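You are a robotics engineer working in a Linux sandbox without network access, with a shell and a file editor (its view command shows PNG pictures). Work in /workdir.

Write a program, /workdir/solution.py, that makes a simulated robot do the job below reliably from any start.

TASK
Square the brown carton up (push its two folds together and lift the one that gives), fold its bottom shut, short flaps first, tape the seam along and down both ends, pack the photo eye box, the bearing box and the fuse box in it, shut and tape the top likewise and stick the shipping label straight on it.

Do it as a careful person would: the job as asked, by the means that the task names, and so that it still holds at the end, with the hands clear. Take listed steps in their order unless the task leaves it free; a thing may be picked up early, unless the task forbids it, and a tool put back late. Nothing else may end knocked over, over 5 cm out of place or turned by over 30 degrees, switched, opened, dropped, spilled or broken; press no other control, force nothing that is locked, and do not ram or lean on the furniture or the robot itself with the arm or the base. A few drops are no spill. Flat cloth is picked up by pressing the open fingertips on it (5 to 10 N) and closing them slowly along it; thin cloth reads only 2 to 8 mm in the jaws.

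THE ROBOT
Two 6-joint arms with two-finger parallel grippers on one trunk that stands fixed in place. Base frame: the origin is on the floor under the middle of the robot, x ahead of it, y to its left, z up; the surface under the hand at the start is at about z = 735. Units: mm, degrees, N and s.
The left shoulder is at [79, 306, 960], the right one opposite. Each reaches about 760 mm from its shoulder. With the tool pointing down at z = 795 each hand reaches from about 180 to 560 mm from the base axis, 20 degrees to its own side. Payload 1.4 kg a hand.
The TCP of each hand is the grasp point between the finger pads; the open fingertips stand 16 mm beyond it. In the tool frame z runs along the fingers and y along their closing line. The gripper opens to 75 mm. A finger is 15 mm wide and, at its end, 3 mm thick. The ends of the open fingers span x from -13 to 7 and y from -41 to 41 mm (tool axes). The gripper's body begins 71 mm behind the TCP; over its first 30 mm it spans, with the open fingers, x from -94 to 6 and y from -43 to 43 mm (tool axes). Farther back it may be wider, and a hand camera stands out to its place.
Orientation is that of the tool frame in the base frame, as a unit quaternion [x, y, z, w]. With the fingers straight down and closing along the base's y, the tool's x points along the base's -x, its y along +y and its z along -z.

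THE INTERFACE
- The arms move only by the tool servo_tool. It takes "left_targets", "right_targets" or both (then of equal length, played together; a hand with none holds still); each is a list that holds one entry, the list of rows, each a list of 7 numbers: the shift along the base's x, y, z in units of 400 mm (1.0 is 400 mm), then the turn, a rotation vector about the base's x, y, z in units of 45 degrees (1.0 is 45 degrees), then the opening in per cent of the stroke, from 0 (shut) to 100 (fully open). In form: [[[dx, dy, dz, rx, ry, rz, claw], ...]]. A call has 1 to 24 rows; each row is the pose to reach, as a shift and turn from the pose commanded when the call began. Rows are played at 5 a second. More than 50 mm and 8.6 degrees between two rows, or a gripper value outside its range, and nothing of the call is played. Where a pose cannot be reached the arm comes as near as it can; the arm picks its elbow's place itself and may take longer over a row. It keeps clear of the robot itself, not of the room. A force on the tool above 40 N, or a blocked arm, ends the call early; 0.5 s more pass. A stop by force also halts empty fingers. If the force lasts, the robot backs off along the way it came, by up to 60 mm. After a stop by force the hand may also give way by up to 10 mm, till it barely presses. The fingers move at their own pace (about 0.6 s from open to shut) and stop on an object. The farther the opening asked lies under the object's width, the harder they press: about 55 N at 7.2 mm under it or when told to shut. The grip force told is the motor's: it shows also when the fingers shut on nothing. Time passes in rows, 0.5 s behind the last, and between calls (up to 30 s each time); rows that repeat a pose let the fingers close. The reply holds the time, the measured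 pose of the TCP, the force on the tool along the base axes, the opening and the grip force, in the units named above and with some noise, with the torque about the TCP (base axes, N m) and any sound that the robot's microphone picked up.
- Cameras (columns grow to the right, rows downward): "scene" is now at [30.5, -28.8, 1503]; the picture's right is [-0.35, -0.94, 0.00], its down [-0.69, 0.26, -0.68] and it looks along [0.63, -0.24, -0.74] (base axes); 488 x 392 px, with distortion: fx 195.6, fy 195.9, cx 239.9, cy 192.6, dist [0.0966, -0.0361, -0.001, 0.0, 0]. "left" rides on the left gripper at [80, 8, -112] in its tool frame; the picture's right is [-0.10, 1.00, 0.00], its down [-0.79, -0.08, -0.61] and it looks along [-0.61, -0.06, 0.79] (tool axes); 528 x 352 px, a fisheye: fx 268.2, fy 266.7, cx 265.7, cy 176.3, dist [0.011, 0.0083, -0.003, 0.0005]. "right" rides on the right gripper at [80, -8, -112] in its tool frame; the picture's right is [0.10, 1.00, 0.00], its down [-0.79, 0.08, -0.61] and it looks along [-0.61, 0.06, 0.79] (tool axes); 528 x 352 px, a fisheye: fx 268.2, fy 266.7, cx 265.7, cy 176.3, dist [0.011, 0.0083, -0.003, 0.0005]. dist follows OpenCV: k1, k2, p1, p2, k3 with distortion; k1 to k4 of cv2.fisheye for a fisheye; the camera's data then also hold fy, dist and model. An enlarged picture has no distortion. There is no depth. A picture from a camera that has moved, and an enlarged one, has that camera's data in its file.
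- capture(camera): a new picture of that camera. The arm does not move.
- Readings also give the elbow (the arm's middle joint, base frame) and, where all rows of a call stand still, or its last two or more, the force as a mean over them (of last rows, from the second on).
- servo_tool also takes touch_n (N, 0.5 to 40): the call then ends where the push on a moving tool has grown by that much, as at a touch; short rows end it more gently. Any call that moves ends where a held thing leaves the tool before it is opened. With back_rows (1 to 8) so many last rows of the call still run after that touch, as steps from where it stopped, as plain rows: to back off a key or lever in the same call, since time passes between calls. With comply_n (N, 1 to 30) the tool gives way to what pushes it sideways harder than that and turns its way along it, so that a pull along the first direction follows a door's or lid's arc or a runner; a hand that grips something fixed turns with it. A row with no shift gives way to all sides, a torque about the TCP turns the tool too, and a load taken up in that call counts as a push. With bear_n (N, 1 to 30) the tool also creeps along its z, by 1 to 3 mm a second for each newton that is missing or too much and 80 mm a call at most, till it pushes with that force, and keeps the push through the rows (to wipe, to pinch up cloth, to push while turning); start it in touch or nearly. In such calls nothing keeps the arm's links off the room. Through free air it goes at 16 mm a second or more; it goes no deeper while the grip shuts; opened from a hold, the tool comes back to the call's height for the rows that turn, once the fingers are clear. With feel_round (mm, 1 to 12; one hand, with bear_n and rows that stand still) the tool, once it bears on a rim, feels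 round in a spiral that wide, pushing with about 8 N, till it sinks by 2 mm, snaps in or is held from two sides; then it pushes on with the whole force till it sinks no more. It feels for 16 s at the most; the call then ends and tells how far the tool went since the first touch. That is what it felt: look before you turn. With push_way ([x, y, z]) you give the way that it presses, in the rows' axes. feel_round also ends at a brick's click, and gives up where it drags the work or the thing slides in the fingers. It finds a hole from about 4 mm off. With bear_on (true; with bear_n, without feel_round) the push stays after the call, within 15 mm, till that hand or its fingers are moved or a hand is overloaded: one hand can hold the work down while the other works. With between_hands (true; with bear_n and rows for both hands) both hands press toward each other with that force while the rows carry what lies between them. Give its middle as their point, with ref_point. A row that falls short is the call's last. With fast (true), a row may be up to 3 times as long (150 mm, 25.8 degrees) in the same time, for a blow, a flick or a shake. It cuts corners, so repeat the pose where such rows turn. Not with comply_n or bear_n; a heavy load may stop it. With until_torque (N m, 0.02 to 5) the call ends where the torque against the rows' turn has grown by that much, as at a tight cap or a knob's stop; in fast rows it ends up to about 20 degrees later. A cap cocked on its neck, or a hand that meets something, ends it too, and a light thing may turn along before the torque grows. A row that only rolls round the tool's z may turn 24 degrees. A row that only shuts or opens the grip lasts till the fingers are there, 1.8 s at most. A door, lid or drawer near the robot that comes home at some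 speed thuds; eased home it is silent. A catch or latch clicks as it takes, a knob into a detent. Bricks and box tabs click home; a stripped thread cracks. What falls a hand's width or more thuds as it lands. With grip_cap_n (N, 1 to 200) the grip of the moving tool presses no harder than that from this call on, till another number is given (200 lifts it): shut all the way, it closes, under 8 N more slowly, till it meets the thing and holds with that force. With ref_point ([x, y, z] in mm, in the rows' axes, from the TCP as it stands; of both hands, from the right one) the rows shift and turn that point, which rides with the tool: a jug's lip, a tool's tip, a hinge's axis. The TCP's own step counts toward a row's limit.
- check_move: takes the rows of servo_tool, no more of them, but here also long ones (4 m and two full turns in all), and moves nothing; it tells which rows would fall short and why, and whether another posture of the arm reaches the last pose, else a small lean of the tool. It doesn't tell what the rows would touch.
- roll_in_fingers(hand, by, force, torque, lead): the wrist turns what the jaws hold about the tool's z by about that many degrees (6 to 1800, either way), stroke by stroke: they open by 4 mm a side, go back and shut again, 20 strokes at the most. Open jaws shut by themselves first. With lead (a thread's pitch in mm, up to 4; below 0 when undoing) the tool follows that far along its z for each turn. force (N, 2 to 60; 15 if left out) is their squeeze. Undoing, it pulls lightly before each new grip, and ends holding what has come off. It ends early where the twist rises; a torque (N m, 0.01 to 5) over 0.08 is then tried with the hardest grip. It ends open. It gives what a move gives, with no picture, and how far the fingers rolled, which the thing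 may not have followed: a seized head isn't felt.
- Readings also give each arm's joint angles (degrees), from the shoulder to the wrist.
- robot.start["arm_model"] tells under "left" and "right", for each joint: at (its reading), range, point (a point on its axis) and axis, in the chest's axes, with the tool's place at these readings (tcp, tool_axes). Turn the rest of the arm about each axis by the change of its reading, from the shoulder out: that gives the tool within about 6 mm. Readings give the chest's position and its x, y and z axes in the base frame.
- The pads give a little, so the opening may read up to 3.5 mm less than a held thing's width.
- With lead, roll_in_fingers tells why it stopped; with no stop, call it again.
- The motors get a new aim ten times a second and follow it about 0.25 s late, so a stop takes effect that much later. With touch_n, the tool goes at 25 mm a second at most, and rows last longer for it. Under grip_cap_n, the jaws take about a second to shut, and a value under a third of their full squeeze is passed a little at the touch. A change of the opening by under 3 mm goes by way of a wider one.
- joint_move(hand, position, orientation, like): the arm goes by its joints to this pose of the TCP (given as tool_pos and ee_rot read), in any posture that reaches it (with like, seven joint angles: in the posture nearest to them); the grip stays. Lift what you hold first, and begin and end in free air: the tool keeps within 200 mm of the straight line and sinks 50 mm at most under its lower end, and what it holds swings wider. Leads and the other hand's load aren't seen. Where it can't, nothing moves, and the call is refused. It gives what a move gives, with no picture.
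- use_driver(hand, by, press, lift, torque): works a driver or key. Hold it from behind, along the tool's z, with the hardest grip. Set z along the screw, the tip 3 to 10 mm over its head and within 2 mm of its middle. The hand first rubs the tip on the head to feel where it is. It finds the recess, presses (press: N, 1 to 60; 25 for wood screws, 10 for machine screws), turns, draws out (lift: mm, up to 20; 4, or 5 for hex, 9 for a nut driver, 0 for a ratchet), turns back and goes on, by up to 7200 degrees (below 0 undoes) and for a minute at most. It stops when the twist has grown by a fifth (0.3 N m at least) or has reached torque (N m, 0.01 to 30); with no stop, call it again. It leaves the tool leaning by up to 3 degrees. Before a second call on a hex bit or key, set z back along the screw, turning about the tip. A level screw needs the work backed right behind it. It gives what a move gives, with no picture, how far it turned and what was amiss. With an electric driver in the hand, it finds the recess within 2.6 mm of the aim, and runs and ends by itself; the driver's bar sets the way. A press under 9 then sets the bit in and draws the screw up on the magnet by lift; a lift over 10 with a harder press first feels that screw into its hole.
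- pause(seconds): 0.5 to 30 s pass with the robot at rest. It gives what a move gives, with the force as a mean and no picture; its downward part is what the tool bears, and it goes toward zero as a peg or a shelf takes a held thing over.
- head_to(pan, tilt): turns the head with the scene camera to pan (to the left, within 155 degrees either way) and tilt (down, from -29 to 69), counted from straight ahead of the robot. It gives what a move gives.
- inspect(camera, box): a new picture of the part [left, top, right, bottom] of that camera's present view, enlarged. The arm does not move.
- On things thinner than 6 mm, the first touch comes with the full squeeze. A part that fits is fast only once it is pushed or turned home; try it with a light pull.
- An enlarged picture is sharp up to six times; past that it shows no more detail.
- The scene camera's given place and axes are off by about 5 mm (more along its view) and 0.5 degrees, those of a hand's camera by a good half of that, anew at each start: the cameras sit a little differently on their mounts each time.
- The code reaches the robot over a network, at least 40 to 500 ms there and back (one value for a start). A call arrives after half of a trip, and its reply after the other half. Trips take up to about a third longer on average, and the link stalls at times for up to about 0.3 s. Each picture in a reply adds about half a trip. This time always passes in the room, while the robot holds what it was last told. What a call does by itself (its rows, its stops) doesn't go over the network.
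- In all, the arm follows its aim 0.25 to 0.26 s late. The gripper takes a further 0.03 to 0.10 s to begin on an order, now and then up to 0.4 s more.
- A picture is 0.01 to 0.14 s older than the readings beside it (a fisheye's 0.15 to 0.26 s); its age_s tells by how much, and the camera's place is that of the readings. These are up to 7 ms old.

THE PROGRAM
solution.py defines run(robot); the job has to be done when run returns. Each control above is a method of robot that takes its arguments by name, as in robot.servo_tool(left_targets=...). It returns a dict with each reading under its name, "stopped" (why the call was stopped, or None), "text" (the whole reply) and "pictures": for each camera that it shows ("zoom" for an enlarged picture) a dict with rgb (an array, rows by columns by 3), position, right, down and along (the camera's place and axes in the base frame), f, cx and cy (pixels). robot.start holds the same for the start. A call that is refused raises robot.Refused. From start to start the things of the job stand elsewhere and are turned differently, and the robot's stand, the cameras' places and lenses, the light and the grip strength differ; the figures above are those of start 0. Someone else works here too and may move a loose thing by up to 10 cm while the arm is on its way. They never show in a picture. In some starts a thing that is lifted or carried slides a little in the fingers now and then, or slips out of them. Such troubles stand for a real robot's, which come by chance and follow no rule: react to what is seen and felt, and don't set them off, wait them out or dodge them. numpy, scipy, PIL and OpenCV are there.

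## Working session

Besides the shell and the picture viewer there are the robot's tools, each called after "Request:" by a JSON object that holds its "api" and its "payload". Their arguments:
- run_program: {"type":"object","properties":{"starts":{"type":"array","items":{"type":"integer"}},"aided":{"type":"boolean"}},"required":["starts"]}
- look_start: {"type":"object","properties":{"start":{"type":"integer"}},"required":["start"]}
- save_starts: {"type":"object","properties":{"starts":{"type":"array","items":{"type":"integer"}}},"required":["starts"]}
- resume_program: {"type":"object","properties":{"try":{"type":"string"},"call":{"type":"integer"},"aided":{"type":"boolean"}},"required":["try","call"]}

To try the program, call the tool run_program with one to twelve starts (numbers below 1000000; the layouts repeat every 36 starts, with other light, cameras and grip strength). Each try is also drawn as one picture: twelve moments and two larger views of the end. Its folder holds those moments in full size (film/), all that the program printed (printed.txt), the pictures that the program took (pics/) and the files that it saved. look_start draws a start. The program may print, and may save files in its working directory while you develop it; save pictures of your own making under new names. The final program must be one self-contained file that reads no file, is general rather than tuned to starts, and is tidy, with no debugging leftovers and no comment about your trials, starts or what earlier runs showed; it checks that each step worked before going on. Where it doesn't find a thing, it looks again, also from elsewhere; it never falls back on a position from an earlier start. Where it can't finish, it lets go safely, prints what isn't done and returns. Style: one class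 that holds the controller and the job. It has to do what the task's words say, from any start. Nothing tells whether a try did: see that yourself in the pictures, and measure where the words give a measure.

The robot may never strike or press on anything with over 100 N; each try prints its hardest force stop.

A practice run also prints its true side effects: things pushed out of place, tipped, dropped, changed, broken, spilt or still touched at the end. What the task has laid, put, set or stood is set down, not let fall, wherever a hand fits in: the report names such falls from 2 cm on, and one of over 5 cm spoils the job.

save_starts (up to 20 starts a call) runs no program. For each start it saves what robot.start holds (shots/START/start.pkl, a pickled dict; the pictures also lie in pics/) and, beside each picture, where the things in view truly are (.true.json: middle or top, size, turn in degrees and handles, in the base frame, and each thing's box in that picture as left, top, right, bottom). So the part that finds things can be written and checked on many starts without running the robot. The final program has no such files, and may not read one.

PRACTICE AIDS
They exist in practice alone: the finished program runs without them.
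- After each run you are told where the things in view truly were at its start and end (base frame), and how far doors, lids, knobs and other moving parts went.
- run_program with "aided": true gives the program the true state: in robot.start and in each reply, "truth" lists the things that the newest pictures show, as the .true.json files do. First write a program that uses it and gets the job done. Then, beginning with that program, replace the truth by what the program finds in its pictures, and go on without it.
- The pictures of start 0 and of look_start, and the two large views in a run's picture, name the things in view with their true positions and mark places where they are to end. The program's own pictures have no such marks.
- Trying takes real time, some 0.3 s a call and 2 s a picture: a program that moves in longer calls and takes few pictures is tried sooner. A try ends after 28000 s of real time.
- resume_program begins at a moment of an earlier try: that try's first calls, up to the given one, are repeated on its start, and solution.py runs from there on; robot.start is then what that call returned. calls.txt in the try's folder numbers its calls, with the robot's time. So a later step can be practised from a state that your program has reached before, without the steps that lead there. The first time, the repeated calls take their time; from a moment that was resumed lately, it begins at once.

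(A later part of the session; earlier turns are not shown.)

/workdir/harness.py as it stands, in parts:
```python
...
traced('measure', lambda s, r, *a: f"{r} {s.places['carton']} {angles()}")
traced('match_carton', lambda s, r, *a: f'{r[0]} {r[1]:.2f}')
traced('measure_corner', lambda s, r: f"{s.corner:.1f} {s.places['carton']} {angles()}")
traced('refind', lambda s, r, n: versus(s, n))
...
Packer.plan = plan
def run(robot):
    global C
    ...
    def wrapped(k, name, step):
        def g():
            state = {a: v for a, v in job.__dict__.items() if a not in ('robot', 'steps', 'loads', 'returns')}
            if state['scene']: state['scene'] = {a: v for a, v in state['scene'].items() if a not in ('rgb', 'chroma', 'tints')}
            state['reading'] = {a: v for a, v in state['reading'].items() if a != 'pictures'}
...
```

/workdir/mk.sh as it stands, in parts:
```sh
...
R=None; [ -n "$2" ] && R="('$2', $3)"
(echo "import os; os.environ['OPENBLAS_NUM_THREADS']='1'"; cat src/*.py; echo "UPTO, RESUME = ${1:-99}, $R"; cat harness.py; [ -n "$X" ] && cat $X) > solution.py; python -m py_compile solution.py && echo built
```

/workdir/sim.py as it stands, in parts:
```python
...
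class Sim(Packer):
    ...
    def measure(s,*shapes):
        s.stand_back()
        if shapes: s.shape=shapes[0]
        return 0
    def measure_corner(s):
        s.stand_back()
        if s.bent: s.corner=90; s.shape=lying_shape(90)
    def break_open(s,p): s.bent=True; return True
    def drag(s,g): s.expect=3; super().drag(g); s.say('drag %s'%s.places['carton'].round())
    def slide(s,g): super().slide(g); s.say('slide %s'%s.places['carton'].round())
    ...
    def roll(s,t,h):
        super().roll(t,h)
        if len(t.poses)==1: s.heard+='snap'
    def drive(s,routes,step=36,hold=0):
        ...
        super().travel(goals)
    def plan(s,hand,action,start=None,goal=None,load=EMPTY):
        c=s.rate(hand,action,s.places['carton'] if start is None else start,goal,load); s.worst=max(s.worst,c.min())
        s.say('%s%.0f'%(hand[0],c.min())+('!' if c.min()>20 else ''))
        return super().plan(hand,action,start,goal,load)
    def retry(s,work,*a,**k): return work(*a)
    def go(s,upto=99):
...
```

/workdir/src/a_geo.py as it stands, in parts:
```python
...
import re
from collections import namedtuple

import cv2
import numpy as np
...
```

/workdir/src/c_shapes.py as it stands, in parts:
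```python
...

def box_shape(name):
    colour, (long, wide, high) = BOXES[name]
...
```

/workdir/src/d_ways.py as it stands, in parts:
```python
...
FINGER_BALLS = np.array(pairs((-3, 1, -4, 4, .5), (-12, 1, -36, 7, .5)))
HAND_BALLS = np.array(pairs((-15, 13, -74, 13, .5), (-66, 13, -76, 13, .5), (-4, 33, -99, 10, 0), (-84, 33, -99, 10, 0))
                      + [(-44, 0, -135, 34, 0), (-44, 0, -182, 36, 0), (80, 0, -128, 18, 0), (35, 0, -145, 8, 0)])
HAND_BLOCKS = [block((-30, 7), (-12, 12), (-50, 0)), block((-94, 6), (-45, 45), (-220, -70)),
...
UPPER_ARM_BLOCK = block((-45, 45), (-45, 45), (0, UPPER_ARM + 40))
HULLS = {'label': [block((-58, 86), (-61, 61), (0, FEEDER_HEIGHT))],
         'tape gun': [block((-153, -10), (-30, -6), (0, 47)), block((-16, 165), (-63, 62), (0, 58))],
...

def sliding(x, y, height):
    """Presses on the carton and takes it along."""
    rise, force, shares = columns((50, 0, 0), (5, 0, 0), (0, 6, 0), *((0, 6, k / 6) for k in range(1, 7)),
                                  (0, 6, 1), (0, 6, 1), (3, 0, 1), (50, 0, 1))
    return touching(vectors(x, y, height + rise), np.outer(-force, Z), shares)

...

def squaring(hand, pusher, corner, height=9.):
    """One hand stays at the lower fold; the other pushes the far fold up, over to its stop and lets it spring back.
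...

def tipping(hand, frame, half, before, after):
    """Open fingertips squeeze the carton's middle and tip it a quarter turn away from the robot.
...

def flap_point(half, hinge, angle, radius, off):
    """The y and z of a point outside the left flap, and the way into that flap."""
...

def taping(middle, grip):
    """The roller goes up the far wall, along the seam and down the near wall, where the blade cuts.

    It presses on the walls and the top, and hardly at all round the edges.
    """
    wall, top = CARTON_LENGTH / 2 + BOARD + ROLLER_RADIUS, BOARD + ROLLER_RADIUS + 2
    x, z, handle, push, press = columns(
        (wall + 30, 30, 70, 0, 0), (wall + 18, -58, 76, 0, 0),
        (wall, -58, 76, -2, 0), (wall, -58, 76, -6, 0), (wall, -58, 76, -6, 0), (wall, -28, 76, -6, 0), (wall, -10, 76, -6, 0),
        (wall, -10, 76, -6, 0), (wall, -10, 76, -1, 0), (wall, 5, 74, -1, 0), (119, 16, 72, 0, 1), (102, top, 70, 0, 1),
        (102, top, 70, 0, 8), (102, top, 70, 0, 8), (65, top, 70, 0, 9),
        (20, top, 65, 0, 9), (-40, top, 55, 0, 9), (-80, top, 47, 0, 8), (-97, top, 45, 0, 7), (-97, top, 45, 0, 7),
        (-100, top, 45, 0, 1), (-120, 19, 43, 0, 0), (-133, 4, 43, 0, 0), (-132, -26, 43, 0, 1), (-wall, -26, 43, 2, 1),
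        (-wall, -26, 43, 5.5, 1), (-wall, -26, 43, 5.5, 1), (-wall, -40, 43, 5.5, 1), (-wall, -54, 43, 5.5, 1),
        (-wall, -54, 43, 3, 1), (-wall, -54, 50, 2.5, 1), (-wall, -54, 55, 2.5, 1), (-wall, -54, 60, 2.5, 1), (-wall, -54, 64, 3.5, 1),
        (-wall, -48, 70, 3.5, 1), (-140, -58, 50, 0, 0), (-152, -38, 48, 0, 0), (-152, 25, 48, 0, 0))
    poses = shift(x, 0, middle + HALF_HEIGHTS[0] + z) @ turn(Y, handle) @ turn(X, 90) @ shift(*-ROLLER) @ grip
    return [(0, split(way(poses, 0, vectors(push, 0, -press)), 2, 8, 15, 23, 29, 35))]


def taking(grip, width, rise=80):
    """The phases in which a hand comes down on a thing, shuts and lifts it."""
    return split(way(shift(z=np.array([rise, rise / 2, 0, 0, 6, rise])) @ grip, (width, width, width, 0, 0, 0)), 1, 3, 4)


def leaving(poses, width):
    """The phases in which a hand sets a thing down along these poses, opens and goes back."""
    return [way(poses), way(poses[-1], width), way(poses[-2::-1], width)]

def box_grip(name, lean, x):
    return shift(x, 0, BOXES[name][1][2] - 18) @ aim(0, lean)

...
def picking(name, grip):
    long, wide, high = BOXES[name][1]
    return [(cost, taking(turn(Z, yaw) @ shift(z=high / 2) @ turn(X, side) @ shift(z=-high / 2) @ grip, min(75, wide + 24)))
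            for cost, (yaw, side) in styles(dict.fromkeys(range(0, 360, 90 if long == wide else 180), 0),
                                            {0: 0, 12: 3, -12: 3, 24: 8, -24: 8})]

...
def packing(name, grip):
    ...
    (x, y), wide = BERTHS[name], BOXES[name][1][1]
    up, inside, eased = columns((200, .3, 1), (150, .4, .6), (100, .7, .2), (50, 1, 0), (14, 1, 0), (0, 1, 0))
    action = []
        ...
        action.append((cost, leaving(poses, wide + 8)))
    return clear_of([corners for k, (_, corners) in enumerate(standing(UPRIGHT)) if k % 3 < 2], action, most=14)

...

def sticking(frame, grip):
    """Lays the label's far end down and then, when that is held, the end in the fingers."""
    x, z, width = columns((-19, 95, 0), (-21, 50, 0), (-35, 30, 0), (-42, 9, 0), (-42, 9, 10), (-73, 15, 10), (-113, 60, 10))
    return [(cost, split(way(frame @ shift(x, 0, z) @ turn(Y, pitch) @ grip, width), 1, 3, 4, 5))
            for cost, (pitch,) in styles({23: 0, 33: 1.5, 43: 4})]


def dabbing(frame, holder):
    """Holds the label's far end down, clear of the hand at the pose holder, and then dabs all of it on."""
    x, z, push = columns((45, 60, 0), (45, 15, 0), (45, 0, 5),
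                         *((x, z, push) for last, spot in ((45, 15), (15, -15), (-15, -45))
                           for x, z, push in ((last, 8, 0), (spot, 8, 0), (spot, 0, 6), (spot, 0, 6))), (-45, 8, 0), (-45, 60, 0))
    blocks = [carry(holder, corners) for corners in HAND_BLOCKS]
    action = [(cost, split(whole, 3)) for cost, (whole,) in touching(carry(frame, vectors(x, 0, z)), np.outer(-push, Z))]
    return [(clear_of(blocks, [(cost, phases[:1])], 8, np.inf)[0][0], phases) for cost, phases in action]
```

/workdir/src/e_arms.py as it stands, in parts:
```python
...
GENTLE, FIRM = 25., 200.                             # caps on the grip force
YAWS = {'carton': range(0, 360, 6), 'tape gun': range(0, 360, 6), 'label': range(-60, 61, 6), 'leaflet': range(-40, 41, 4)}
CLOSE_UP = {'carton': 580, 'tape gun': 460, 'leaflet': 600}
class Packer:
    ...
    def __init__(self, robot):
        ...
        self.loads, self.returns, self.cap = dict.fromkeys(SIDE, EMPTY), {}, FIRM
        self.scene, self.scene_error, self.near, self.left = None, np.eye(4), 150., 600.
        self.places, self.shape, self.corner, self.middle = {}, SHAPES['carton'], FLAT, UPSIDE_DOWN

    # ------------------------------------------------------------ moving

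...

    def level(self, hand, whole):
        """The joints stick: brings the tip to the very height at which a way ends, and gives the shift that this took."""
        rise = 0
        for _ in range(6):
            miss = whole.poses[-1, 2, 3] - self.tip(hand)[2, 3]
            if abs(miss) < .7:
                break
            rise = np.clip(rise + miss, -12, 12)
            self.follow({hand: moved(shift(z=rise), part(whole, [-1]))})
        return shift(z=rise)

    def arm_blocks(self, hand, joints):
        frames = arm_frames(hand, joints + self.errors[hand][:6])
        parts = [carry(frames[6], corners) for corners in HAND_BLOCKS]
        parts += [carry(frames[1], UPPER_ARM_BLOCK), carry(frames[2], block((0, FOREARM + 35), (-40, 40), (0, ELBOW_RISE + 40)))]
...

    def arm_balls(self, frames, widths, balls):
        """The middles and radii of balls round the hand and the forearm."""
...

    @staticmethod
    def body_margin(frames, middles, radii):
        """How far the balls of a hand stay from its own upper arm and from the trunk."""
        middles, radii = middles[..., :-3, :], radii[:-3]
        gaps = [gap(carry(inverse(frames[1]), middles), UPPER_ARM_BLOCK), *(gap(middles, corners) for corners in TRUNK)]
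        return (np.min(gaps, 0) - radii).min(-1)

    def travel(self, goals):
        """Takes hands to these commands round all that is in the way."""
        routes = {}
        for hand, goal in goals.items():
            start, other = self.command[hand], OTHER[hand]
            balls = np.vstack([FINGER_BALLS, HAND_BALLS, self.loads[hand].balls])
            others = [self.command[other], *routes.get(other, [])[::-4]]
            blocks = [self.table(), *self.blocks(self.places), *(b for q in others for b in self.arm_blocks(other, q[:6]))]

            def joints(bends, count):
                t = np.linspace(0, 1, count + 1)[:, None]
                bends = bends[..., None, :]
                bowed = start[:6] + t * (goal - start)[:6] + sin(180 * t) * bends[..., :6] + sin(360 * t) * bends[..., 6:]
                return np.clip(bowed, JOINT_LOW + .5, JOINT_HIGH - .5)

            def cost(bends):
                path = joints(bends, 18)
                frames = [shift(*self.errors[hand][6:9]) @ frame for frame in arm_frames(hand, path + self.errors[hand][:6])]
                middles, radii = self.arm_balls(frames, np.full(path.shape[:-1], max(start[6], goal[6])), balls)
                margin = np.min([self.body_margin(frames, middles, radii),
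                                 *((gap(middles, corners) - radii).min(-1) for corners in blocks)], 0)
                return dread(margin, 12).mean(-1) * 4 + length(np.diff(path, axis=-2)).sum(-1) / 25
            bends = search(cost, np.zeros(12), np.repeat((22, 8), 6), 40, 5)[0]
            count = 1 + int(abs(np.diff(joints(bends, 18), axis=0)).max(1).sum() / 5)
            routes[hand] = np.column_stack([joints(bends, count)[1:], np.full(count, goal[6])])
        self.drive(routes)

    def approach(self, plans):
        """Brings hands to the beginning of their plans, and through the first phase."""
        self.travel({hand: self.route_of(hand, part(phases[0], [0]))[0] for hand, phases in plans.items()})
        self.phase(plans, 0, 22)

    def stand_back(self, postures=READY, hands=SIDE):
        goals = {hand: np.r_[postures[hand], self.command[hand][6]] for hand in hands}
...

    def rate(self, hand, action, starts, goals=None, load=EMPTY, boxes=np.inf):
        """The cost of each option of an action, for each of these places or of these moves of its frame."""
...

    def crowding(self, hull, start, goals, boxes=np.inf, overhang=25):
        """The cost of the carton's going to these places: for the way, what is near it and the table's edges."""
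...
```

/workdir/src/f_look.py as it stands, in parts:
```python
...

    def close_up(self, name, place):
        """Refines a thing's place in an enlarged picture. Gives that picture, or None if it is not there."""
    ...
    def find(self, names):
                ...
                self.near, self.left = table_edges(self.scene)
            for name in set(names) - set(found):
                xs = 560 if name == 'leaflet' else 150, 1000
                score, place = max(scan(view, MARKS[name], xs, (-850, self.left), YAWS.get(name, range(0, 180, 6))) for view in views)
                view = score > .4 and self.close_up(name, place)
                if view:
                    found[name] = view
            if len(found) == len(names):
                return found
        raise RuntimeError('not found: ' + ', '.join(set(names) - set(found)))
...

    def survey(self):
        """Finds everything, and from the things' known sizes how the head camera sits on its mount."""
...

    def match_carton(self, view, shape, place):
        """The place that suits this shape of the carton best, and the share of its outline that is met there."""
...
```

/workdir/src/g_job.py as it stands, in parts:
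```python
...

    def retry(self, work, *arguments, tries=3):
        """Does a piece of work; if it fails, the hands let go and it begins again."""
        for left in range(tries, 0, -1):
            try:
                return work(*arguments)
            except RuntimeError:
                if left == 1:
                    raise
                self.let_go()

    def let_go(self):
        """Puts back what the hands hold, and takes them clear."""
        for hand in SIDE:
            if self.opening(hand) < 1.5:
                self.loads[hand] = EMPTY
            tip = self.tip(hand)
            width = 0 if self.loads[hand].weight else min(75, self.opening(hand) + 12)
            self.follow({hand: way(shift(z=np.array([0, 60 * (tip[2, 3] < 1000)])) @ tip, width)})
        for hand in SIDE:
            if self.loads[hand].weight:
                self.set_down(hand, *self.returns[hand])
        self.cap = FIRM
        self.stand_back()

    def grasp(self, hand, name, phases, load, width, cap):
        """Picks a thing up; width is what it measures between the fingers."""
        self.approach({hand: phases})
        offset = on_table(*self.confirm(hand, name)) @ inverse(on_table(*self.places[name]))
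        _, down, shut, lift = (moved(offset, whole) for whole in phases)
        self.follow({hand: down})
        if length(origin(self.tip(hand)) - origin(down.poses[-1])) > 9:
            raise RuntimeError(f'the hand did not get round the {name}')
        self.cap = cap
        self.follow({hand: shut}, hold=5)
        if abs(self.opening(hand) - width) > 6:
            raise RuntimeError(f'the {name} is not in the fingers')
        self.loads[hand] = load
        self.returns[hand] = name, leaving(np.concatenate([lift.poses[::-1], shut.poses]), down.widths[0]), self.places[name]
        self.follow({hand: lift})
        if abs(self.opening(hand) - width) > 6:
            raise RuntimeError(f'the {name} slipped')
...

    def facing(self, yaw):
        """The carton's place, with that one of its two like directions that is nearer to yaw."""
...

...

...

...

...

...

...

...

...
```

```bash
cd /workdir; cp -r src src_039; python - <<'E'
import re
def sub(f,a,b,n=1):
    s=open(f).read(); assert s.count(a)>=1,(f,a); assert n==0 or s.count(a)==n,(f,a,s.count(a)); open(f,'w').write(s.replace(a,b))
def between(f,a,b,new):
    s=open(f).read(); i=s.index(a); j=s.index(b,i) if b else len(s); open(f,'w').write(s[:i]+new+s[j:])
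D='src/d_ways.py'
sub('src/a_geo.py','from collections import namedtuple\n','from collections import namedtuple\nfrom contextlib import contextmanager, suppress\n')
sub(D,"(-4, 33, -99, 10, 0), (-84, 33, -99, 10, 0))\n","(-4, 33, -99, 10, 0), (-84, 33, -99, 10, 0),\n                            (-78, 20, -135, 16, 0))\n")
sub(D,"[block((-58, 86), (-61, 61), (0, FEEDER_HEIGHT))],","[block((-34, 86), (-61, 61), (0, FEEDER_HEIGHT)), block((-58, -34), (-39, 39), (0, FEEDER_HEIGHT))],")
between(D,'def squaring(','def tipping(','''def squaring(hand, pusher, corner, height=8.5):
    """One hand stays at the lower fold; the other pushes the far fold up, over to its stop and lets it spring back.

    The folded carton gives only if shut fingertips push at the very hinge, at about this height.
    Once it has risen, they open and take the fold between them.
    """
    folded = corner < 10
    if folded:
        angle, push = columns(*[(FLAT, 0)] * 5, (FLAT, 4), (FLAT, 9), (FLAT, 14), (FLAT, 19), (3, 22), (6, 22), (10, 22),
                              (15, 21), (20, 19), (26, 15), (32, 10), (38, 6), (45, 4), (60, 3), (75, 3), (90, 3.5),
                              (102, 4), (112, 4))
    else:
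        angle = np.r_[[corner] * 4, np.linspace(corner, 112, 19)]
        push = np.interp(angle - corner, (0, 20), (0, 4)) / sin(np.clip(angle, 30, 90))
    angle = np.r_[angle, 112, 112, 120, 126, 132, 137, 125, 112, 100, 88, 75, 60, 60]
    push = np.r_[push, 4.7, 4.7, [4.] * 4, [0.] * 7]
    out, up = CARTON_LENGTH / 2 + 148 * cos(angle), height - 5.6 + 148 * sin(angle)
    slope = np.r_[bearing(out + 107.5, up - 1.5)[:23], [70] * 13]
    forces, width = vectors(0, -push * cos(slope), -push * sin(slope)), 0
    if hand == pusher:
        tilt = np.interp(angle, (0, 60, 90, 150), (28, 43, 43, 15))
        width = np.interp(np.arange(36), (17, 19), (0 if folded else 16, 16))
        out[[0, 1, 2, 3, 4, -1]] += 22, 22, 22, 14, -2, 30
        up[:4] += (70, 0, 1 - height, 0) if folded else (70, 20, 20, 12)
        up[-3:] += 16, 42, 75
        forces[8:23, 2] += .5
    else:
        tilt, forces = np.interp(angle, (45, 105), (28, 50))[:25], forces[:25]
        out, up = np.r_[[130] * 3, 119, 110, [107.5] * 18, 170, 220], np.r_[70, 9, 1, [1.5] * 20, 15, 70]
        forces[3:, 2], forces[23:] = -1, 0
    forces[2, 2] = -2.5 * folded
    action = []
    for cost, (azimuth, least, roll) in styles({0: 0, 15: .5, -15: .5, 30: 2, -30: 2, 45: 5},
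                                               {0: 0, 40: 2} if hand == pusher else {0: 0, 40: 1, 50: 3}, {90: 0, -90: 0}):
        whole = way(shift(0, out, up) @ aim(azimuth - 90, np.maximum(tilt, least), roll), width, forces)
        action.append((cost, split(moved(ACROSS, sided(hand, whole)), 2, 3, 5, 9, 16, 23, 25, 29)))
    return action


''')
between(D,'def taping(','def taking(','''def taping(middle, grip):
    """The roller goes up the far wall, along the seam and down the near wall, where the blade cuts.

    It presses on the walls and the top, and hardly at all round the edges.
    """
    wall, top = CARTON_LENGTH / 2 + BOARD + ROLLER_RADIUS, BOARD + ROLLER_RADIUS + 2
    first, last = (-49, -46) if middle == UPRIGHT else (-58, -52)
    x, z, handle, push, press = columns(
        (wall + 30, 30, 70, 0, 0), (wall + 18, first, 76, 0, 0),
        (wall, first, 76, -2, 0), (wall, first, 76, -6, 0), (wall, first, 76, -6, 0), (wall, -28, 76, -6, 0),
        (wall, -10, 76, -6, 0), (wall, -10, 76, -6, 0),
        (wall, -10, 76, -1, 0), (wall, 5, 74, -1, 0), (119, 16, 72, 0, 1), (102, top, 70, 0, 1),
        (102, top, 70, 0, 8), (102, top, 70, 0, 8), (65, top, 70, 0, 9),
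        (20, top, 65, 0, 9), (-40, top, 55, 0, 9), (-80, top, 47, 0, 8), (-97, top, 45, 0, 7), (-97, top, 45, 0, 7),
        (-100, top, 45, 0, 1), (-120, 19, 43, 0, 0), (-133, 4, 43, 0, 0),
        (-132, -26, 43, 0, 1), (-wall, -26, 43, 2, 1), (-wall, -26, 43, 5.5, 1), (-wall, -26, 43, 5.5, 1),
        (-wall, -38, 43, 5.5, 1), (-wall, last, 43, 5.5, 1),
        (-wall, last, 50, 2.5, 1), (-wall, last, 55, 2.5, 1), (-wall, last, 60, 2.5, 1), (-wall, last, 64, 3.5, 1),
        (-wall, last + 6, 70, 3.5, 1),
        (-140, last - 4, 50, 0, 0), (-152, -38, 48, 0, 0), (-152, 25, 48, 0, 0))
    poses = shift(x, 0, middle + HALF_HEIGHTS[0] + z) @ turn(Y, handle) @ turn(X, 90) @ shift(*-ROLLER) @ grip
    return [(0, split(way(poses, 0, vectors(push, 0, -press)), 2, 8, 15, 23, 29, 34))]


''')
sub(D,"    return [way(poses), way(poses[-1], width), way(poses[-2::-1], width)]","    forces = np.outer(np.arange(len(poses)) == len(poses) - 1, -1.5 * Z)\n    return [way(poses, 0, forces), way(poses[-1], width), way(poses[-2::-1], width)]")
sub(D,"BOXES[name][1][2] - 18)","BOXES[name][1][2] - 16)")
sub(D,"min(75, wide + 24)","min(75, wide + 22)")
sub(D,"{0: 0, 12: 3, -12: 3, 24: 8, -24: 8})]","{0: 0, 10: 3, -10: 3})]")
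sub(D,"(50, 1, 0), (14, 1, 0), (0, 1, 0))","(55, 1, 0), (14, 1, 0), (0, 1, 0))")
sub(D,"    return clear_of([corners for k, (_, corners) in enumerate(standing(UPRIGHT)) if k % 3 < 2], action, most=14)",
"""    walls = [carry(turn(Z, 90 * k), block((half, 400), (-400, 400), (0, UPRIGHT + HALF_HEIGHTS[0] + FLAP)))
             for k, half in enumerate((CARTON_LENGTH / 2, CARTON_WIDTH / 2) * 2)]
    return clear_of(walls[1::2], clear_of(walls[::2], action, 7, 5), 2, 9)""")
between(D,'def sticking(',None,'''def sticking(frame, grip):
    """Lays the label's far end down and then, when that is held, the end in the fingers."""
    x, z, width = columns((-19, 95, 0), (-21, 50, 0), (-35, 30, 0), (-42, 9, 0), (-42, 9, 10), (-73, 15, 10), (-85, 40, 10))
    return [(cost, split(way(frame @ shift(x, 0, z) @ turn(Y, pitch) @ grip, width), 1, 3, 4, 5))
            for cost, (pitch,) in styles({23: 0, 33: 1.5, 43: 4})]


def pinning(frame):
    """Holds the label's far end down, and later leaves it."""
    z, push = columns((60, 0), (15, 0), (0, 5), (0, 5), (60, 0))
    return [(cost, split(whole, 4)) for cost, (whole,) in touching(carry(frame, vectors(45, 0, z)), np.outer(-push, Z))]


def dabbing(frame):
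    """Presses the label on, spot by spot; rubbing would drag the carton."""
    spots = [(45, 0), (15, 0), (-15, 0), (-45, 0)]
    x, y, z, push = columns((*spots[0], 60, 0), *((*spot, z, push) for spot in spots for z, push in ((12, 0), (0, 6), (0, 6), (12, 0))),
                            (*spots[-1], 60, 0))
    return touching(carry(frame, vectors(x, y, z)), np.outer(-push, Z))

''')

E='src/e_arms.py'
sub(E,"FLAT, UPSIDE_DOWN\n","FLAT, UPSIDE_DOWN\n        self.random, self.doubt = np.random.default_rng(0), 0.\n")
between(E,'    def level(','    def arm_blocks(','''    def level(self, hand, whole):
        """The joints stick: repeats a way till it ends at the very height meant, and gives the shift that this took."""
        rise = 0
        for _ in range(6):
            self.follow({hand: moved(shift(z=rise), whole)}, 6)
            miss = whole.poses[-1, 2, 3] - self.tip(hand)[2, 3]
            if abs(miss) < .9:
                break
            rise = np.clip(rise + .9 * miss, -8, 8)
        return shift(z=rise)

''')
sub(E,"        frames = arm_frames(hand, joints + self.errors[hand][:6])\n        parts","        \"\"\"Blocks round an arm whose joints truly stand so.\"\"\"\n        frames = arm_frames(hand, joints)\n        parts")
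sub(E,"self.arm_blocks(other, q[:6]))]","self.arm_blocks(other, q[:6] + self.errors[other][:6]))]")
between(E,'    def arm_balls(','    def travel(','''    @staticmethod
    def arm_balls(frames, widths, balls):
        """The middles and radii of balls round the hand, and of five more round the arm."""
        arm = np.stack([origin(frame) for frame in (frames[4], frames[3], frames[2] @ shift(130, 0, ELBOW_RISE), frames[2],
                                                    frames[1] @ shift(z=170))], -2)
        return np.concatenate([hand_balls(frames[6], widths, balls), arm], -2), np.r_[balls[:, 3], 40, 42, 40, 55, 50]

    @staticmethod
    def body_margin(frames, middles, radii):
        """How far the balls of a hand stay from its own upper arm and from the trunk."""
        middles, radii = middles[..., :-5, :], radii[:-5]
        gaps = [gap(carry(inverse(frames[1]), middles), UPPER_ARM_BLOCK), *(gap(middles, corners) for corners in TRUNK)]
        return (np.min(gaps, 0) - radii).min(-1)

''')
between(E,'    def rate(','    def crowding(','''    @contextmanager
    def reaching_for(self, name):
        """While the way to a thing is planned, it is not in the way itself, but the carton is. Gives its place."""
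        place, self.places['still carton'] = self.places.pop(name), self.places['carton']
        try:
            yield place
        finally:
            self.places[name] = place
            del self.places['still carton']

    def rate(self, hand, action, starts, goals=None, load=EMPTY, boxes=np.inf, blocks=()):
        """The cost of each option of an action, for each of these places or of these moves of its frame."""
        ways = Way(*map(np.stack, zip(*(chain(phases) for _, phases in action))))
        if np.ndim(goals) + np.ndim(starts) > 2:
            ways = part(ways, (slice(None), [*range(0, len(ways.widths[0]) - 1, 2), -1]))
        stands = between(starts, starts if goals is None else goals, ways.shares[0])[..., None, :, :, :]
        poses = stands @ ways.poses
        room = solve_arm(hand, shift(*-self.errors[hand][6:9]) @ poses)[1].min(-1)
        costs = np.array([cost for cost, _ in action]) + dread(room, 2.5)
        hopeful = costs < np.minimum(costs.min(-1, keepdims=True) + 25, 60)
        joints, frames, room = self.posture(hand, poses[hopeful])
        idle, give = self.orders(hand, joints, frames, direct(stands, ways.forces)[hopeful], load)
        room = np.minimum(idle + give - JOINT_LOW, JOINT_HIGH - idle - give).min((-1, -2))
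        widths = np.broadcast_to(ways.widths, poses.shape[:-2])[hopeful]
        middles, radii = self.arm_balls(frames, widths, np.vstack([FINGER_BALLS, load.balls, HAND_BALLS]))
        own = slice(len(FINGER_BALLS) + len(load.balls), None)
        extra = dread(room, 2) / 2 + self.hindrance(middles, radii, boxes)
        extra += dread((gap(middles[..., own, :], self.table()) - radii[own]).min((-1, -2)), 3)
        extra += dread(self.body_margin(frames, middles, radii).min(-1), 8)
        if len(blocks):
            extra += dread(np.min([(gap(middles, corners) - radii).min((-1, -2)) for corners in blocks], 0), 14)
        costs[hopeful] += extra
        costs[~hopeful] += 60
        return costs

    def effort(self, works, starts, goals=None, boxes=np.inf):
        """The cost of works, each a hand, an action and perhaps a load, when they are done in the best way."""
        return sum(self.rate(hand, action, starts, goals, *load, boxes=boxes).min(-1) for hand, action, *load in works)

    def choose(self, costs):
        """The index of the least cost; after a failure, others that are nearly as low get their chance."""
        return np.argmin(costs + self.doubt * self.random.random(len(costs)))

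    def plan(self, hand, action, start=None, goal=None, load=EMPTY, blocks=()):
        """The phases of an action's best option, in the base frame; at the carton if no place is given."""
        start = self.places['carton'] if start is None else start
        costs = self.rate(hand, action, start, goal, load, blocks=blocks)
        if costs.min() > 75:
            raise RuntimeError(f'the {hand} hand has no way there')
        return [moved(between(start, start if goal is None else goal, whole.shares), whole)
                for whole in action[self.choose(costs)][1]]

''')

F='src/f_look.py'
between(F,'    def close_up(','    def survey(','''    def close_up(self, name, place, view=None):
        """Refines a thing's place in this or an enlarged picture. Gives the picture, or None if it is not there."""
        middle = carry(on_table(*place), bounds(SHAPES[name])).mean(0)
        view = view or self.zoom(middle, CLOSE_UP.get(name, 320))
        if name == 'leaflet':
            self.places[name] = np.array(place)
            return view
        if name == 'carton':
            opposite = (*(2 * middle[:2] - place[:2]), place[2] + 180)
            place = min((settle(view, name, guess)[0] for guess in (place, opposite)), key=lambda guess: slot_light(view, guess))
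        place, share = settle(view, name, place)
        if share > .45:
            self.places[name] = np.array([*place[:2], wrap(place[2])])
            return view

    def find(self, names):
        """Searches the table for these things, and gives a close picture of each."""
        self.stand_back(PARKED)
        found = {}
        for views in self.overviews():
            if not self.places:
                self.near, self.left = table_edges(self.scene)
            for name, view in itertools.product(names, views):
                if name not in found:
                    xs = 560 if name == 'leaflet' else 150, 1000
                    score, place = scan(view, MARKS[name], xs, (-850, self.left), YAWS.get(name, range(0, 180, 6)))
                    scores[name].append((score, place, view))
            if len(found) == len(names):
                return found
        raise RuntimeError('not found: ' + ', '.join(set(names) - set(found)))

    def hidden(self, name):
        """Whether the carton hides a thing from the head."""
        ray = np.linspace((*self.places[name][:2], TABLE), origin(self.scene['pose']), 60)
        return name != 'carton' and gap(ray, self.blocks(['carton'])[0]).min() < 25

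    def refind(self, name):
        """Looks at a thing where it was, and searches for it if it has gone."""
        if name not in self.places or not (self.close_up(name, self.places[name]) or self.hidden(name)):
            self.find([name])

''')
between(F,'            for name, view in itertools.product(names, views):','            if len(found) == len(names):','''            for name in set(names) - set(found):
                xs = 560 if name == 'leaflet' else 150, 1000
                scans = [scan(view, MARKS[name], xs, (-850, self.left), YAWS.get(name, range(0, 180, 6))) for view in views]
                (score, place), view = max(zip(scans, views), key=lambda pair: pair[0][0])
                view = score > .4 and (self.close_up(name, place) or view.get('model') == 'fisheye' and self.close_up(name, place, view))
                if view:
                    found[name] = view
''')
between(F,'    def match_carton(',None,'''    def carton_looks(self):
        """Pictures of the carton, each with places to look for it: where it was, then all round, then from the side."""
        place = self.places['carton']
        middle = carry(on_table(*place), bounds(self.shape)).mean(0)
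        self.stand_back()
        yield self.zoom(middle, 620), place[None]
        self.stand_back(PARKED)
        for pan in (-15., -30.):
            self.turn_head(pan)
            yield self.zoom(middle, 900), place + block(range(-120, 121, 40), range(-120, 121, 40), (-40, -20, 0, 20, 40))

    @staticmethod
    def match(view, shape, guesses):
        """The values near these guesses with which shape(values) suits a picture best, and the share of its outline met."""
        values = max(guesses, key=lambda values: agreement(view, shape(values)))
        values = climb(lambda values: agreement(view, shape(values)), values, (10, 10, 6, 8)[:len(values)])[0]
        return fit(lambda values: [(view, shape(values))], values, [10] * len(values), (16, 8, 4, 2, 2))[:2]

    def measure(self, *shapes):
        """Measures the carton, and tells which of these shapes it has; without any, it has kept its shape."""
        shapes = shapes or [self.shape]
        for view, guesses in self.carton_looks():
            matches = [self.match(view, lambda place: placed(on_table(*place), shape), guesses) for shape in shapes]
            best = int(np.argmax([share for _, share in matches]))
            if matches[best][1] > .35:
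                self.places['carton'], self.shape, self.sight = matches[best][0], shapes[best], view
                return best
        raise RuntimeError('the carton is not as it should be')

    def measure_corner(self):
        """Measures the lying carton and the angle between its walls."""
        def shape(values):
            return placed(on_table(*values[:3]), lying_shape(values[3]))
        for view, guesses in self.carton_looks():
            values, share = max((self.match(view, shape, np.column_stack([guesses, np.full(len(guesses), corner)]))
                                 for corner in (8, 45, 90)), key=lambda result: result[1])
            if share > .35:
                self.places['carton'], self.corner = values[:3], max(values[3], FLAT)
                self.shape = lying_shape(self.corner)
                return
        raise RuntimeError('the carton is not as it should be')

    def confirm(self, hand, name):
        """Checks with the camera of the hand that has come for a thing that it still lies there, and where exactly."""
        self.reading = self.robot.pause(seconds=.5)
        view = self.hand_view(hand)
        place, share, _ = fit(lambda values: [(view, placed(on_table(*values), SHAPES[name]))], self.places[name], (4, 4, 3), (8, 4, 2, 2))
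        if share < .25:
            del self.places[name]
            raise RuntimeError(f'the {name} is no longer where it was')
        return place

    def on_top(self):
        return on_table(*self.places['carton']) @ shift(z=self.middle + HALF_HEIGHTS[0] + BOARD)

    def tape_cover(self):
        """The share of the seam that looks more deeply coloured than the card beside it, in the last picture of the carton."""
        points = carry(self.on_top(), block(range(-100, 101, 5), (-52, -7, 7, 52), [0]))
        depth = sample(self.sight['chroma'].real, project(self.sight, points)).reshape(-1, 4)
        return np.mean(depth[:, 1:3].min(1) - depth[:, ::3].min(1) > .2)

    def label_on_top(self):
        """The label's place on the carton in the last picture of that, or None."""
        def shape(values):
            return placed(self.on_top() @ shift(*values[:2], -FEEDER_HEIGHT) @ turn(Z, values[2]), LABEL)
        guesses = block(range(-40, 41, 10), range(-45, 46, 10), (-15, 0, 15))
        pale = np.clip(1 - self.sight['chroma'].real / .35, 0, 1)
        scores = [cv2.mean(pale, paint(self.sight, shape(values)))[0] for values in guesses]
        view = dict(self.sight, tints={'white': pale})
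        place = fit(lambda values: [(view, shape(values))], guesses[np.argmax(scores)], (10, 10, 10), (12, 8, 4, 2, 2))[0]
        return place if max(scores) > .6 else None

    def seen_inside(self, name):
        """Looks into the carton for a box, with the hand that gets over it best."""
        above = [(cost, [way(shift(z=230) @ aim(*style))]) for cost, style in styles(dict.fromkeys(range(0, 360, 30), 0), {0: 0, 20: 1})]
        hand = min(SIDE, key=lambda hand: self.effort([(hand, above)], self.places['carton']))
        self.approach({hand: self.plan(hand, above)})
        self.reading = self.robot.pause(seconds=.5)
        view = self.hand_view(hand)
        points = carry(on_table(*self.places['carton']), block(range(-105, 106, 5), range(-70, 71, 5), [35]))
        return (sample(tint(view, BOXES[name][0]), project(view, points)) > .5).sum() * 25 > 300

''')
sub(E,"self.scene, self.scene_error, self.near, self.left = None, np.eye(4), 150., 600.","self.scene, self.sight, self.scene_error, self.near, self.left = None, None, np.eye(4), 150., 600.")

G='src/g_job.py'
between(G,'    def retry(','    def facing(','''    def retry(self, work, *arguments, tries=3):
        """Does a piece of work; if it fails, the hands let go and it begins again."""
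        for left in range(tries, 0, -1):
            try:
                work(*arguments)
                break
            except (RuntimeError, self.robot.Refused):
                if left == 1:
                    raise
                self.doubt = 3.
                self.let_go()
        self.doubt = 0.

    def let_go(self):
        """Puts back what the hands hold, and takes them clear. A hand that can't move yet is tried again after the other."""
        carton, low = self.blocks(['carton']), [*SIDE]
        for hand in low * 2:
            if self.opening(hand) < 1.5:
                self.loads[hand] = EMPTY
            tip = self.tip(hand)
            over = [corners[7, 2] + 45 - tip[2, 3] for corners in carton if gap(origin(tip), corners) < 10]
            width = 0 if self.loads[hand].weight else min(75, self.opening(hand) + 12)
            if hand in low:
                with suppress(RuntimeError, self.robot.Refused):
                    self.follow({hand: way(shift(z=np.array([0, max(60 * (tip[2, 3] < 1000), *over, 0)])) @ tip, width)})
                    low.remove(hand)
        for hand in sorted(SIDE, key=lambda hand: self.loads[hand].weight):
            with suppress(RuntimeError, self.robot.Refused):
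                if self.loads[hand].weight:
                    self.set_down(hand, *self.returns[hand])
                self.stand_back(hands=[hand])
        self.cap = FIRM

    def grasp(self, hand, name, phases, load, width, cap):
        """Picks a thing up; width is what it measures between the fingers."""
        self.approach({hand: phases})
        offset = on_table(*self.confirm(hand, name)) @ inverse(on_table(*self.places[name]))
        _, down, shut, lift = (moved(offset, whole) for whole in phases)
        self.follow({hand: down})
        if length(origin(self.tip(hand)) - origin(down.poses[-1])) > 9:
            raise RuntimeError(f'the hand did not get round the {name}')
        self.cap = cap
        self.follow({hand: shut}, hold=5)
        if abs(self.opening(hand) - width) > 6:
            raise RuntimeError(f'the {name} is not in the fingers')
        self.loads[hand] = load
        self.returns[hand] = name, leaving(np.concatenate([lift.poses[::-1], shut.poses]), down.widths[0]), self.places.pop(name)
        self.follow({hand: lift})
        if abs(self.opening(hand) - width) > 6:
            raise RuntimeError(f'the {name} slipped')

    def set_down(self, hand, name, phases, place=None):
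        """Sets down what the hand holds; place is where that then lies on the table. If it catches, it is tried to each side."""
        width, meant = self.opening(hand), phases
        self.approach({hand: [part(phases[0], slice(-1))]})
        for aside in (0, 8, -8):
            phases = [moved(shift(*aside * meant[0].poses[-1, :2, 0]), whole) for whole in meant]
            self.follow({hand: part(phases[0], slice(-3 if aside else -1, None))}, 8, 2)
            height = self.tip(hand)[2, 3] - phases[0].poses[-1, 2, 3]
            if height < 11:
                break
        if abs(self.opening(hand) - width) > 6:
            raise RuntimeError(f'the {name} slipped')
        if height > 42:
            raise RuntimeError(f'the {name} does not go down')
        self.loads[hand] = EMPTY
        if place is not None:
            self.places[name] = place
        self.phase({hand: phases}, 1, hold=3)
        self.phase({hand: phases}, 2, 22, 0)
        self.cap = FIRM

    def clutter(self, name, frames):
        """The cost of a box's lying at these frames, for what is near it and the table's edges."""
        balls, radius = floor_balls(HULLS[name][0] * (1, 1.5, 1))
        edge = np.minimum(frames[..., 0, 3] - self.near, self.left - frames[..., 1, 3]).min(-1) - 45
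        return self.hindrance(carry(frames, balls), radius, np.inf) + dread(edge, 8)

    def shift_box(self, name, drawback):
        """Carries a box to the spot on the table with the least drawback; if no hand gets round it, it is only drawn free."""
        self.stand_back()
        self.refind(name)
        grips = [(hand, box_grip(name, lean, 0)) for hand in SIDE for lean in (0, 15, 30, 44, -15, -30, -44)]
        options = []
        with self.reaching_for(name) as start:
            picks = [self.effort([(hand, picking(name, grip))], start) for hand, grip in grips]
            for k in np.argsort(picks)[:4]:
                hand, grip = grips[k]

                def cost(spots):
                    return (self.effort([(hand, putting(name, grip))], spots) + self.clutter(name, on_table(*spots.T)[:, None])
                            + drawback(spots) + length(spots[:, :2] - start[:2]) / 150)
                if picks[k] < 10:
                    spot, total = search(cost, (self.near + 110, 60, start[2]), (90, 130, 120), 120)
                    options.append((total + picks[k], k, spot, self.plan(hand, picking(name, grip), start),
                                    self.plan(hand, putting(name, grip), spot)))
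        if not options:
            return self.draw_box(name)
        _, k, spot, pick, put = min(options)
        hand, grip = grips[k]
        self.grasp(hand, name, pick, box_load(name, grip), BOXES[name][1][1], GENTLE)
        self.set_down(hand, name, put, spot)

    def draw_box(self, name):
        """Draws a box to where a hand gets round it, with a fingertip on it."""
        action, options = sliding(0, 0, BOXES[name][1][2], 4), []
        with self.reaching_for(name) as start:
            for hand in SIDE:
                def cost(spots):
                    picks = [self.effort([(hand, picking(name, box_grip(name, lean, 0)))], spots) for lean in (0, 20, -20)]
                    return (self.effort([(hand, action)], start, spots) + np.min(picks, 0) + length(spots - start) / 40
                            + self.clutter(name, between(start, spots, (.4, .7, 1))))
                spot, total = search(cost, start, (50, 50, 0), 40, 4)
                options.append((total, hand, spot))
            _, hand, spot = min(options)
            plans = {hand: self.plan(hand, action, start, spot)}
        self.approach(plans)
        self.places[name] = spot

''')
sub(D,'''def sliding(x, y, height):
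    """Presses on the carton and takes it along."""
    rise, force, shares = columns((50, 0, 0), (5, 0, 0), (0, 6, 0), *((0, 6, k / 6) for k in range(1, 7)),
                                  (0, 6, 1), (0, 6, 1), (3, 0, 1), (50, 0, 1))
    return touching(vectors(x, y, height + rise), np.outer(-force, Z), shares)''','''def sliding(x, y, height, force=6):
    """Presses on a thing and takes it along."""
    rise, push, shares = columns((50, 0, 0), (5, 0, 0), (0, 1, 0), *((0, 1, k / 6) for k in range(1, 7)),
                                 (0, 1, 1), (0, 1, 1), (3, 0, 1), (50, 0, 1))
    return touching(vectors(x, y, height + rise), np.outer(-force * push, Z), shares)''')
sub(G,"        self.approach(plans)\n        self.places[name] = spot\n","        self.approach(plans, 14)\n        self.places[name] = spot\n")
sub(G,"""        self.travel({hand: self.route_of(hand, plans[hand][0])[0] for hand in SIDE})
        self.phase(plans, 0)
""","        self.approach(plans, 14)\n")
sub(E,"def approach(self, plans):","def approach(self, plans, step=22):")
sub(E,"self.phase(plans, 0, 22)","self.phase(plans, 0, step)")
between(G,'    def bring(','    # ------------------------------------------------------------ the steps','''    def bring(self, needs, yaw, move):
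        """Moves the carton, and boxes that are in the way, till needs(places, boxes) is low; it is to point about at yaw."""
        hull = bounds(self.shape)
        for content in range(2, 11):
            start = self.places['carton']

            def cost(places, boxes=3):
                return needs(places, boxes) + self.crowding(hull, start, places, boxes) + dread(50 - abs(places[:, 2] - yaw), 3)
            goal, least = search(cost, (*start[:2], yaw), (60, 70, 14))
            if cost(start[None])[0] < least + content:
                goal = start
            total, blame = cost(goal[None], np.inf)[0], {}
            for name in set(BOXES) & set(self.places):
                place = self.places.pop(name)
                blame[name], self.places[name] = total - cost(goal[None], np.inf)[0], place
            if max([0, *blame.values()]) > 5 + content:
                zone = [carry(frame, hull) for frame in between(start, goal, (.5, 1))]
                self.retry(self.shift_box, max(blame, key=blame.get),
                           lambda spots: sum(dread(gap(vectors(*spots.T[:2], TABLE), corners) - 70, 35) for corners in zone))
            elif goal is start:
                return
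            else:
                move(goal)
            self.measure()
        raise RuntimeError('the carton does not go where it is needed')

    def tip_over(self, motion, earlier, later, needs):
        """Gives the carton a quarter turn, from one shape into another and to where needs(places, boxes) is low."""
        if self.measure(earlier, later):
            return
        start, works, hull = self.places['carton'], self.both(tipping, *motion), bounds(earlier + later)
        goal = search(lambda places: self.effort(works, start, places) + needs(places, 3) + self.crowding(hull, start, places),
                      start, (35, 45, 8))[0]
        plans = {hand: self.plan(hand, action, start, goal) for hand, action in works}
        self.approach(plans)
        self.phase(plans, 1, 8, 2)
        if self.span() < 2 * motion[1] - 25:
            raise RuntimeError('the carton is not between the hands')
        self.phase(plans, 2, 15)
        self.places['carton'], self.shape = goal, later
        self.phase(plans, 3, 12, 0)
        if self.measure(later, earlier):
            raise RuntimeError('the carton did not turn over')

''')
between(G,'    def square_up(','    def choose_gun_grip(','''    def span(self):
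        return length(origin(self.tip('left')) - origin(self.tip('right')))

    def square_up(self):
        """Opens the carton and holds it beyond square, for so long that it springs back to square."""
        for height in (8.5, 10, 7, 9.3, 7.8, 11, 8.5):
            self.measure_corner()
            if 88.5 < self.corner < 98:
                return
            if self.corner < 10:
                self.shape = SHAPES['carton']
                self.bring(self.needs(self.both(squaring, 'right', FLAT) + self.both(tipping, *STAND_UP)), -90, self.slide)
            pusher = 'right' if self.corner < 90 else 'left'
            corner = min(self.corner, 180 - self.corner)
            plans = {hand: self.plan(hand, action) for hand, action in self.both(squaring, pusher, corner, height)}
            self.approach(plans)
            if corner > 10:
                self.follow({hand: chain(phases[2:5]) for hand, phases in plans.items()}, 20, 0)
            elif not self.break_open(plans):
                continue
            self.shape = lying_shape(80)
            self.phase(plans, 5, 12, 2)
            self.phase(plans, 6, 25, 0)
            self.phase({pusher: plans[pusher]}, 7, 10)
            self.reading = self.robot.pause(seconds=WALL_HOLD if pusher == 'right' else .5)
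            self.phase({pusher: plans[pusher]}, 8, 18, 0)
        raise RuntimeError('the carton does not stay square')

    def break_open(self, plans):
        """Pushes the folds of the folded carton together and lifts one. If it does not give, the hands leave it."""
        self.phase(plans, 1, 4, 3)
        for hand in SIDE:
            if abs(self.tip(hand)[2, 3] - TABLE) < 6:
                self.touches[hand].append(self.bent_joints(hand))
                self.fit_arm(hand)
        self.follow({'left': plans['left'][2], 'right': part(plans['right'][0], [-1])}, 6)
        rise = self.level('right', plans['right'][2])
        self.follow({'left': part(plans['left'][3], [0]), 'right': moved(rise, part(plans['right'][3], [0]))}, 10, 2)
        flat = self.span()
        if flat > CARTON_LENGTH + CARTON_WIDTH - 12:
            self.follow({'left': plans['left'][3], 'right': moved(rise, plans['right'][3])}, 10, 2)
            self.phase(plans, 4, 6, 3)
            if 8 < flat - self.span() < 40:
                return True
            self.follow({hand: part(chain(phases[:5]), [14, 12, 10, 8, 6]) for hand, phases in plans.items()}, 15)
        self.follow({hand: part(chain(phases[:5]), [4, 3, 1, 0]) for hand, phases in plans.items()}, 15)
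        return False

    def stand_up(self):
        self.tip_over(STAND_UP, lying_shape(self.corner), standing(UPSIDE_DOWN), self.needs(self.both(creasing, UPSIDE_DOWN)))

    def lay_on_end(self):
        self.facing(0)
        self.tip_over(LAY_ON_END, standing(UPSIDE_DOWN, 90, 90), ON_END, self.needs(self.both(tipping, *SET_UPRIGHT)))

    def set_upright(self):
        self.tip_over(SET_UPRIGHT, ON_END, standing(UPRIGHT), lambda places, boxes: 0)
        self.middle = UPRIGHT

    def fold_short_flaps(self):
        self.measure()
        works = self.both(creasing, self.middle)
        self.facing(-90)
        self.bring(self.needs(works), -90, self.drag)
        plans = {hand: self.plan(hand, action) for hand, action in works}
        self.approach(plans)
        self.phase(plans, 1, 15)
        self.reading = self.robot.pause(seconds=FLAP_HOLD)
        self.phase(plans, 2, 20, 0)
        if self.measure(standing(self.middle, 90), standing(self.middle)):
            raise RuntimeError('the short flaps stay up')

''')
between(G,'    def choose_gun_grip(',None,'''    def choose_gun_grip(self):
        """The hand's pose on the gun, and the phases of taking it."""
        grips = [(cost, gun_grip(*style)) for cost, style in styles({35: 0, 42: 1, 27: 2, 47: 3}, {-45: 0, -65: 2, -90: 5})]
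        action = [(cost, taking(shift(z=GUN_REST) @ grip, 52, 100)) for cost, grip in grips]
        with self.reaching_for('tape gun') as place:
            best = self.choose(self.rate('right', action, place))
            return grips[best][1], self.plan('right', [action[best]], place)

    def tape_shut(self):
        """Folds the long flaps, holds them with the left hand and tapes them with the right."""
        shapes = [standing(self.middle, 90, angle) for angle in (0, 48, 90)]
        bent = self.measure(*shapes) if self.doubt else self.measure() * 0
        self.stand_back(PARKED, ['right'])
        self.refind('tape gun')
        grip, _ = self.choose_gun_grip()
        seam, side = holding(self.middle)
        works = self.both(folding, self.middle) + [('left', seam), ('left', side), ('right', taping(self.middle, grip), gun_load(grip))]
        self.facing(0)
        self.bring(self.needs(works + self.both(tipping, *LAY_ON_END) * (self.middle == UPSIDE_DOWN)), 10,
                   self.slide if bent else self.drag)
        seam, side = self.plan('left', seam), self.plan('left', side)
        self.fold_long_flaps(seam[0])
        grip, pick = self.choose_gun_grip()
        self.grasp('right', 'tape gun', pick, gun_load(grip), 22, FIRM)
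        self.roll_tape(self.plan('right', taping(self.middle, grip), load=self.loads['right']), seam, side)
        self.stand_back(hands=['left'])
        self.set_down('right', *self.returns['right'])
        if self.measure(*shapes[:0:-1]) or self.tape_cover() < .8:
            raise RuntimeError('the seam is not taped')

    def fold_long_flaps(self, hold):
        """Both hands fold a flap; then the left one goes on to hold both down."""
        def strayed(hand, whole):
            return origin(self.tip(hand)) - origin(whole.poses[-1])
        plans = {hand: self.plan(hand, action) for hand, action in self.both(folding, self.middle)}
        self.approach(plans)
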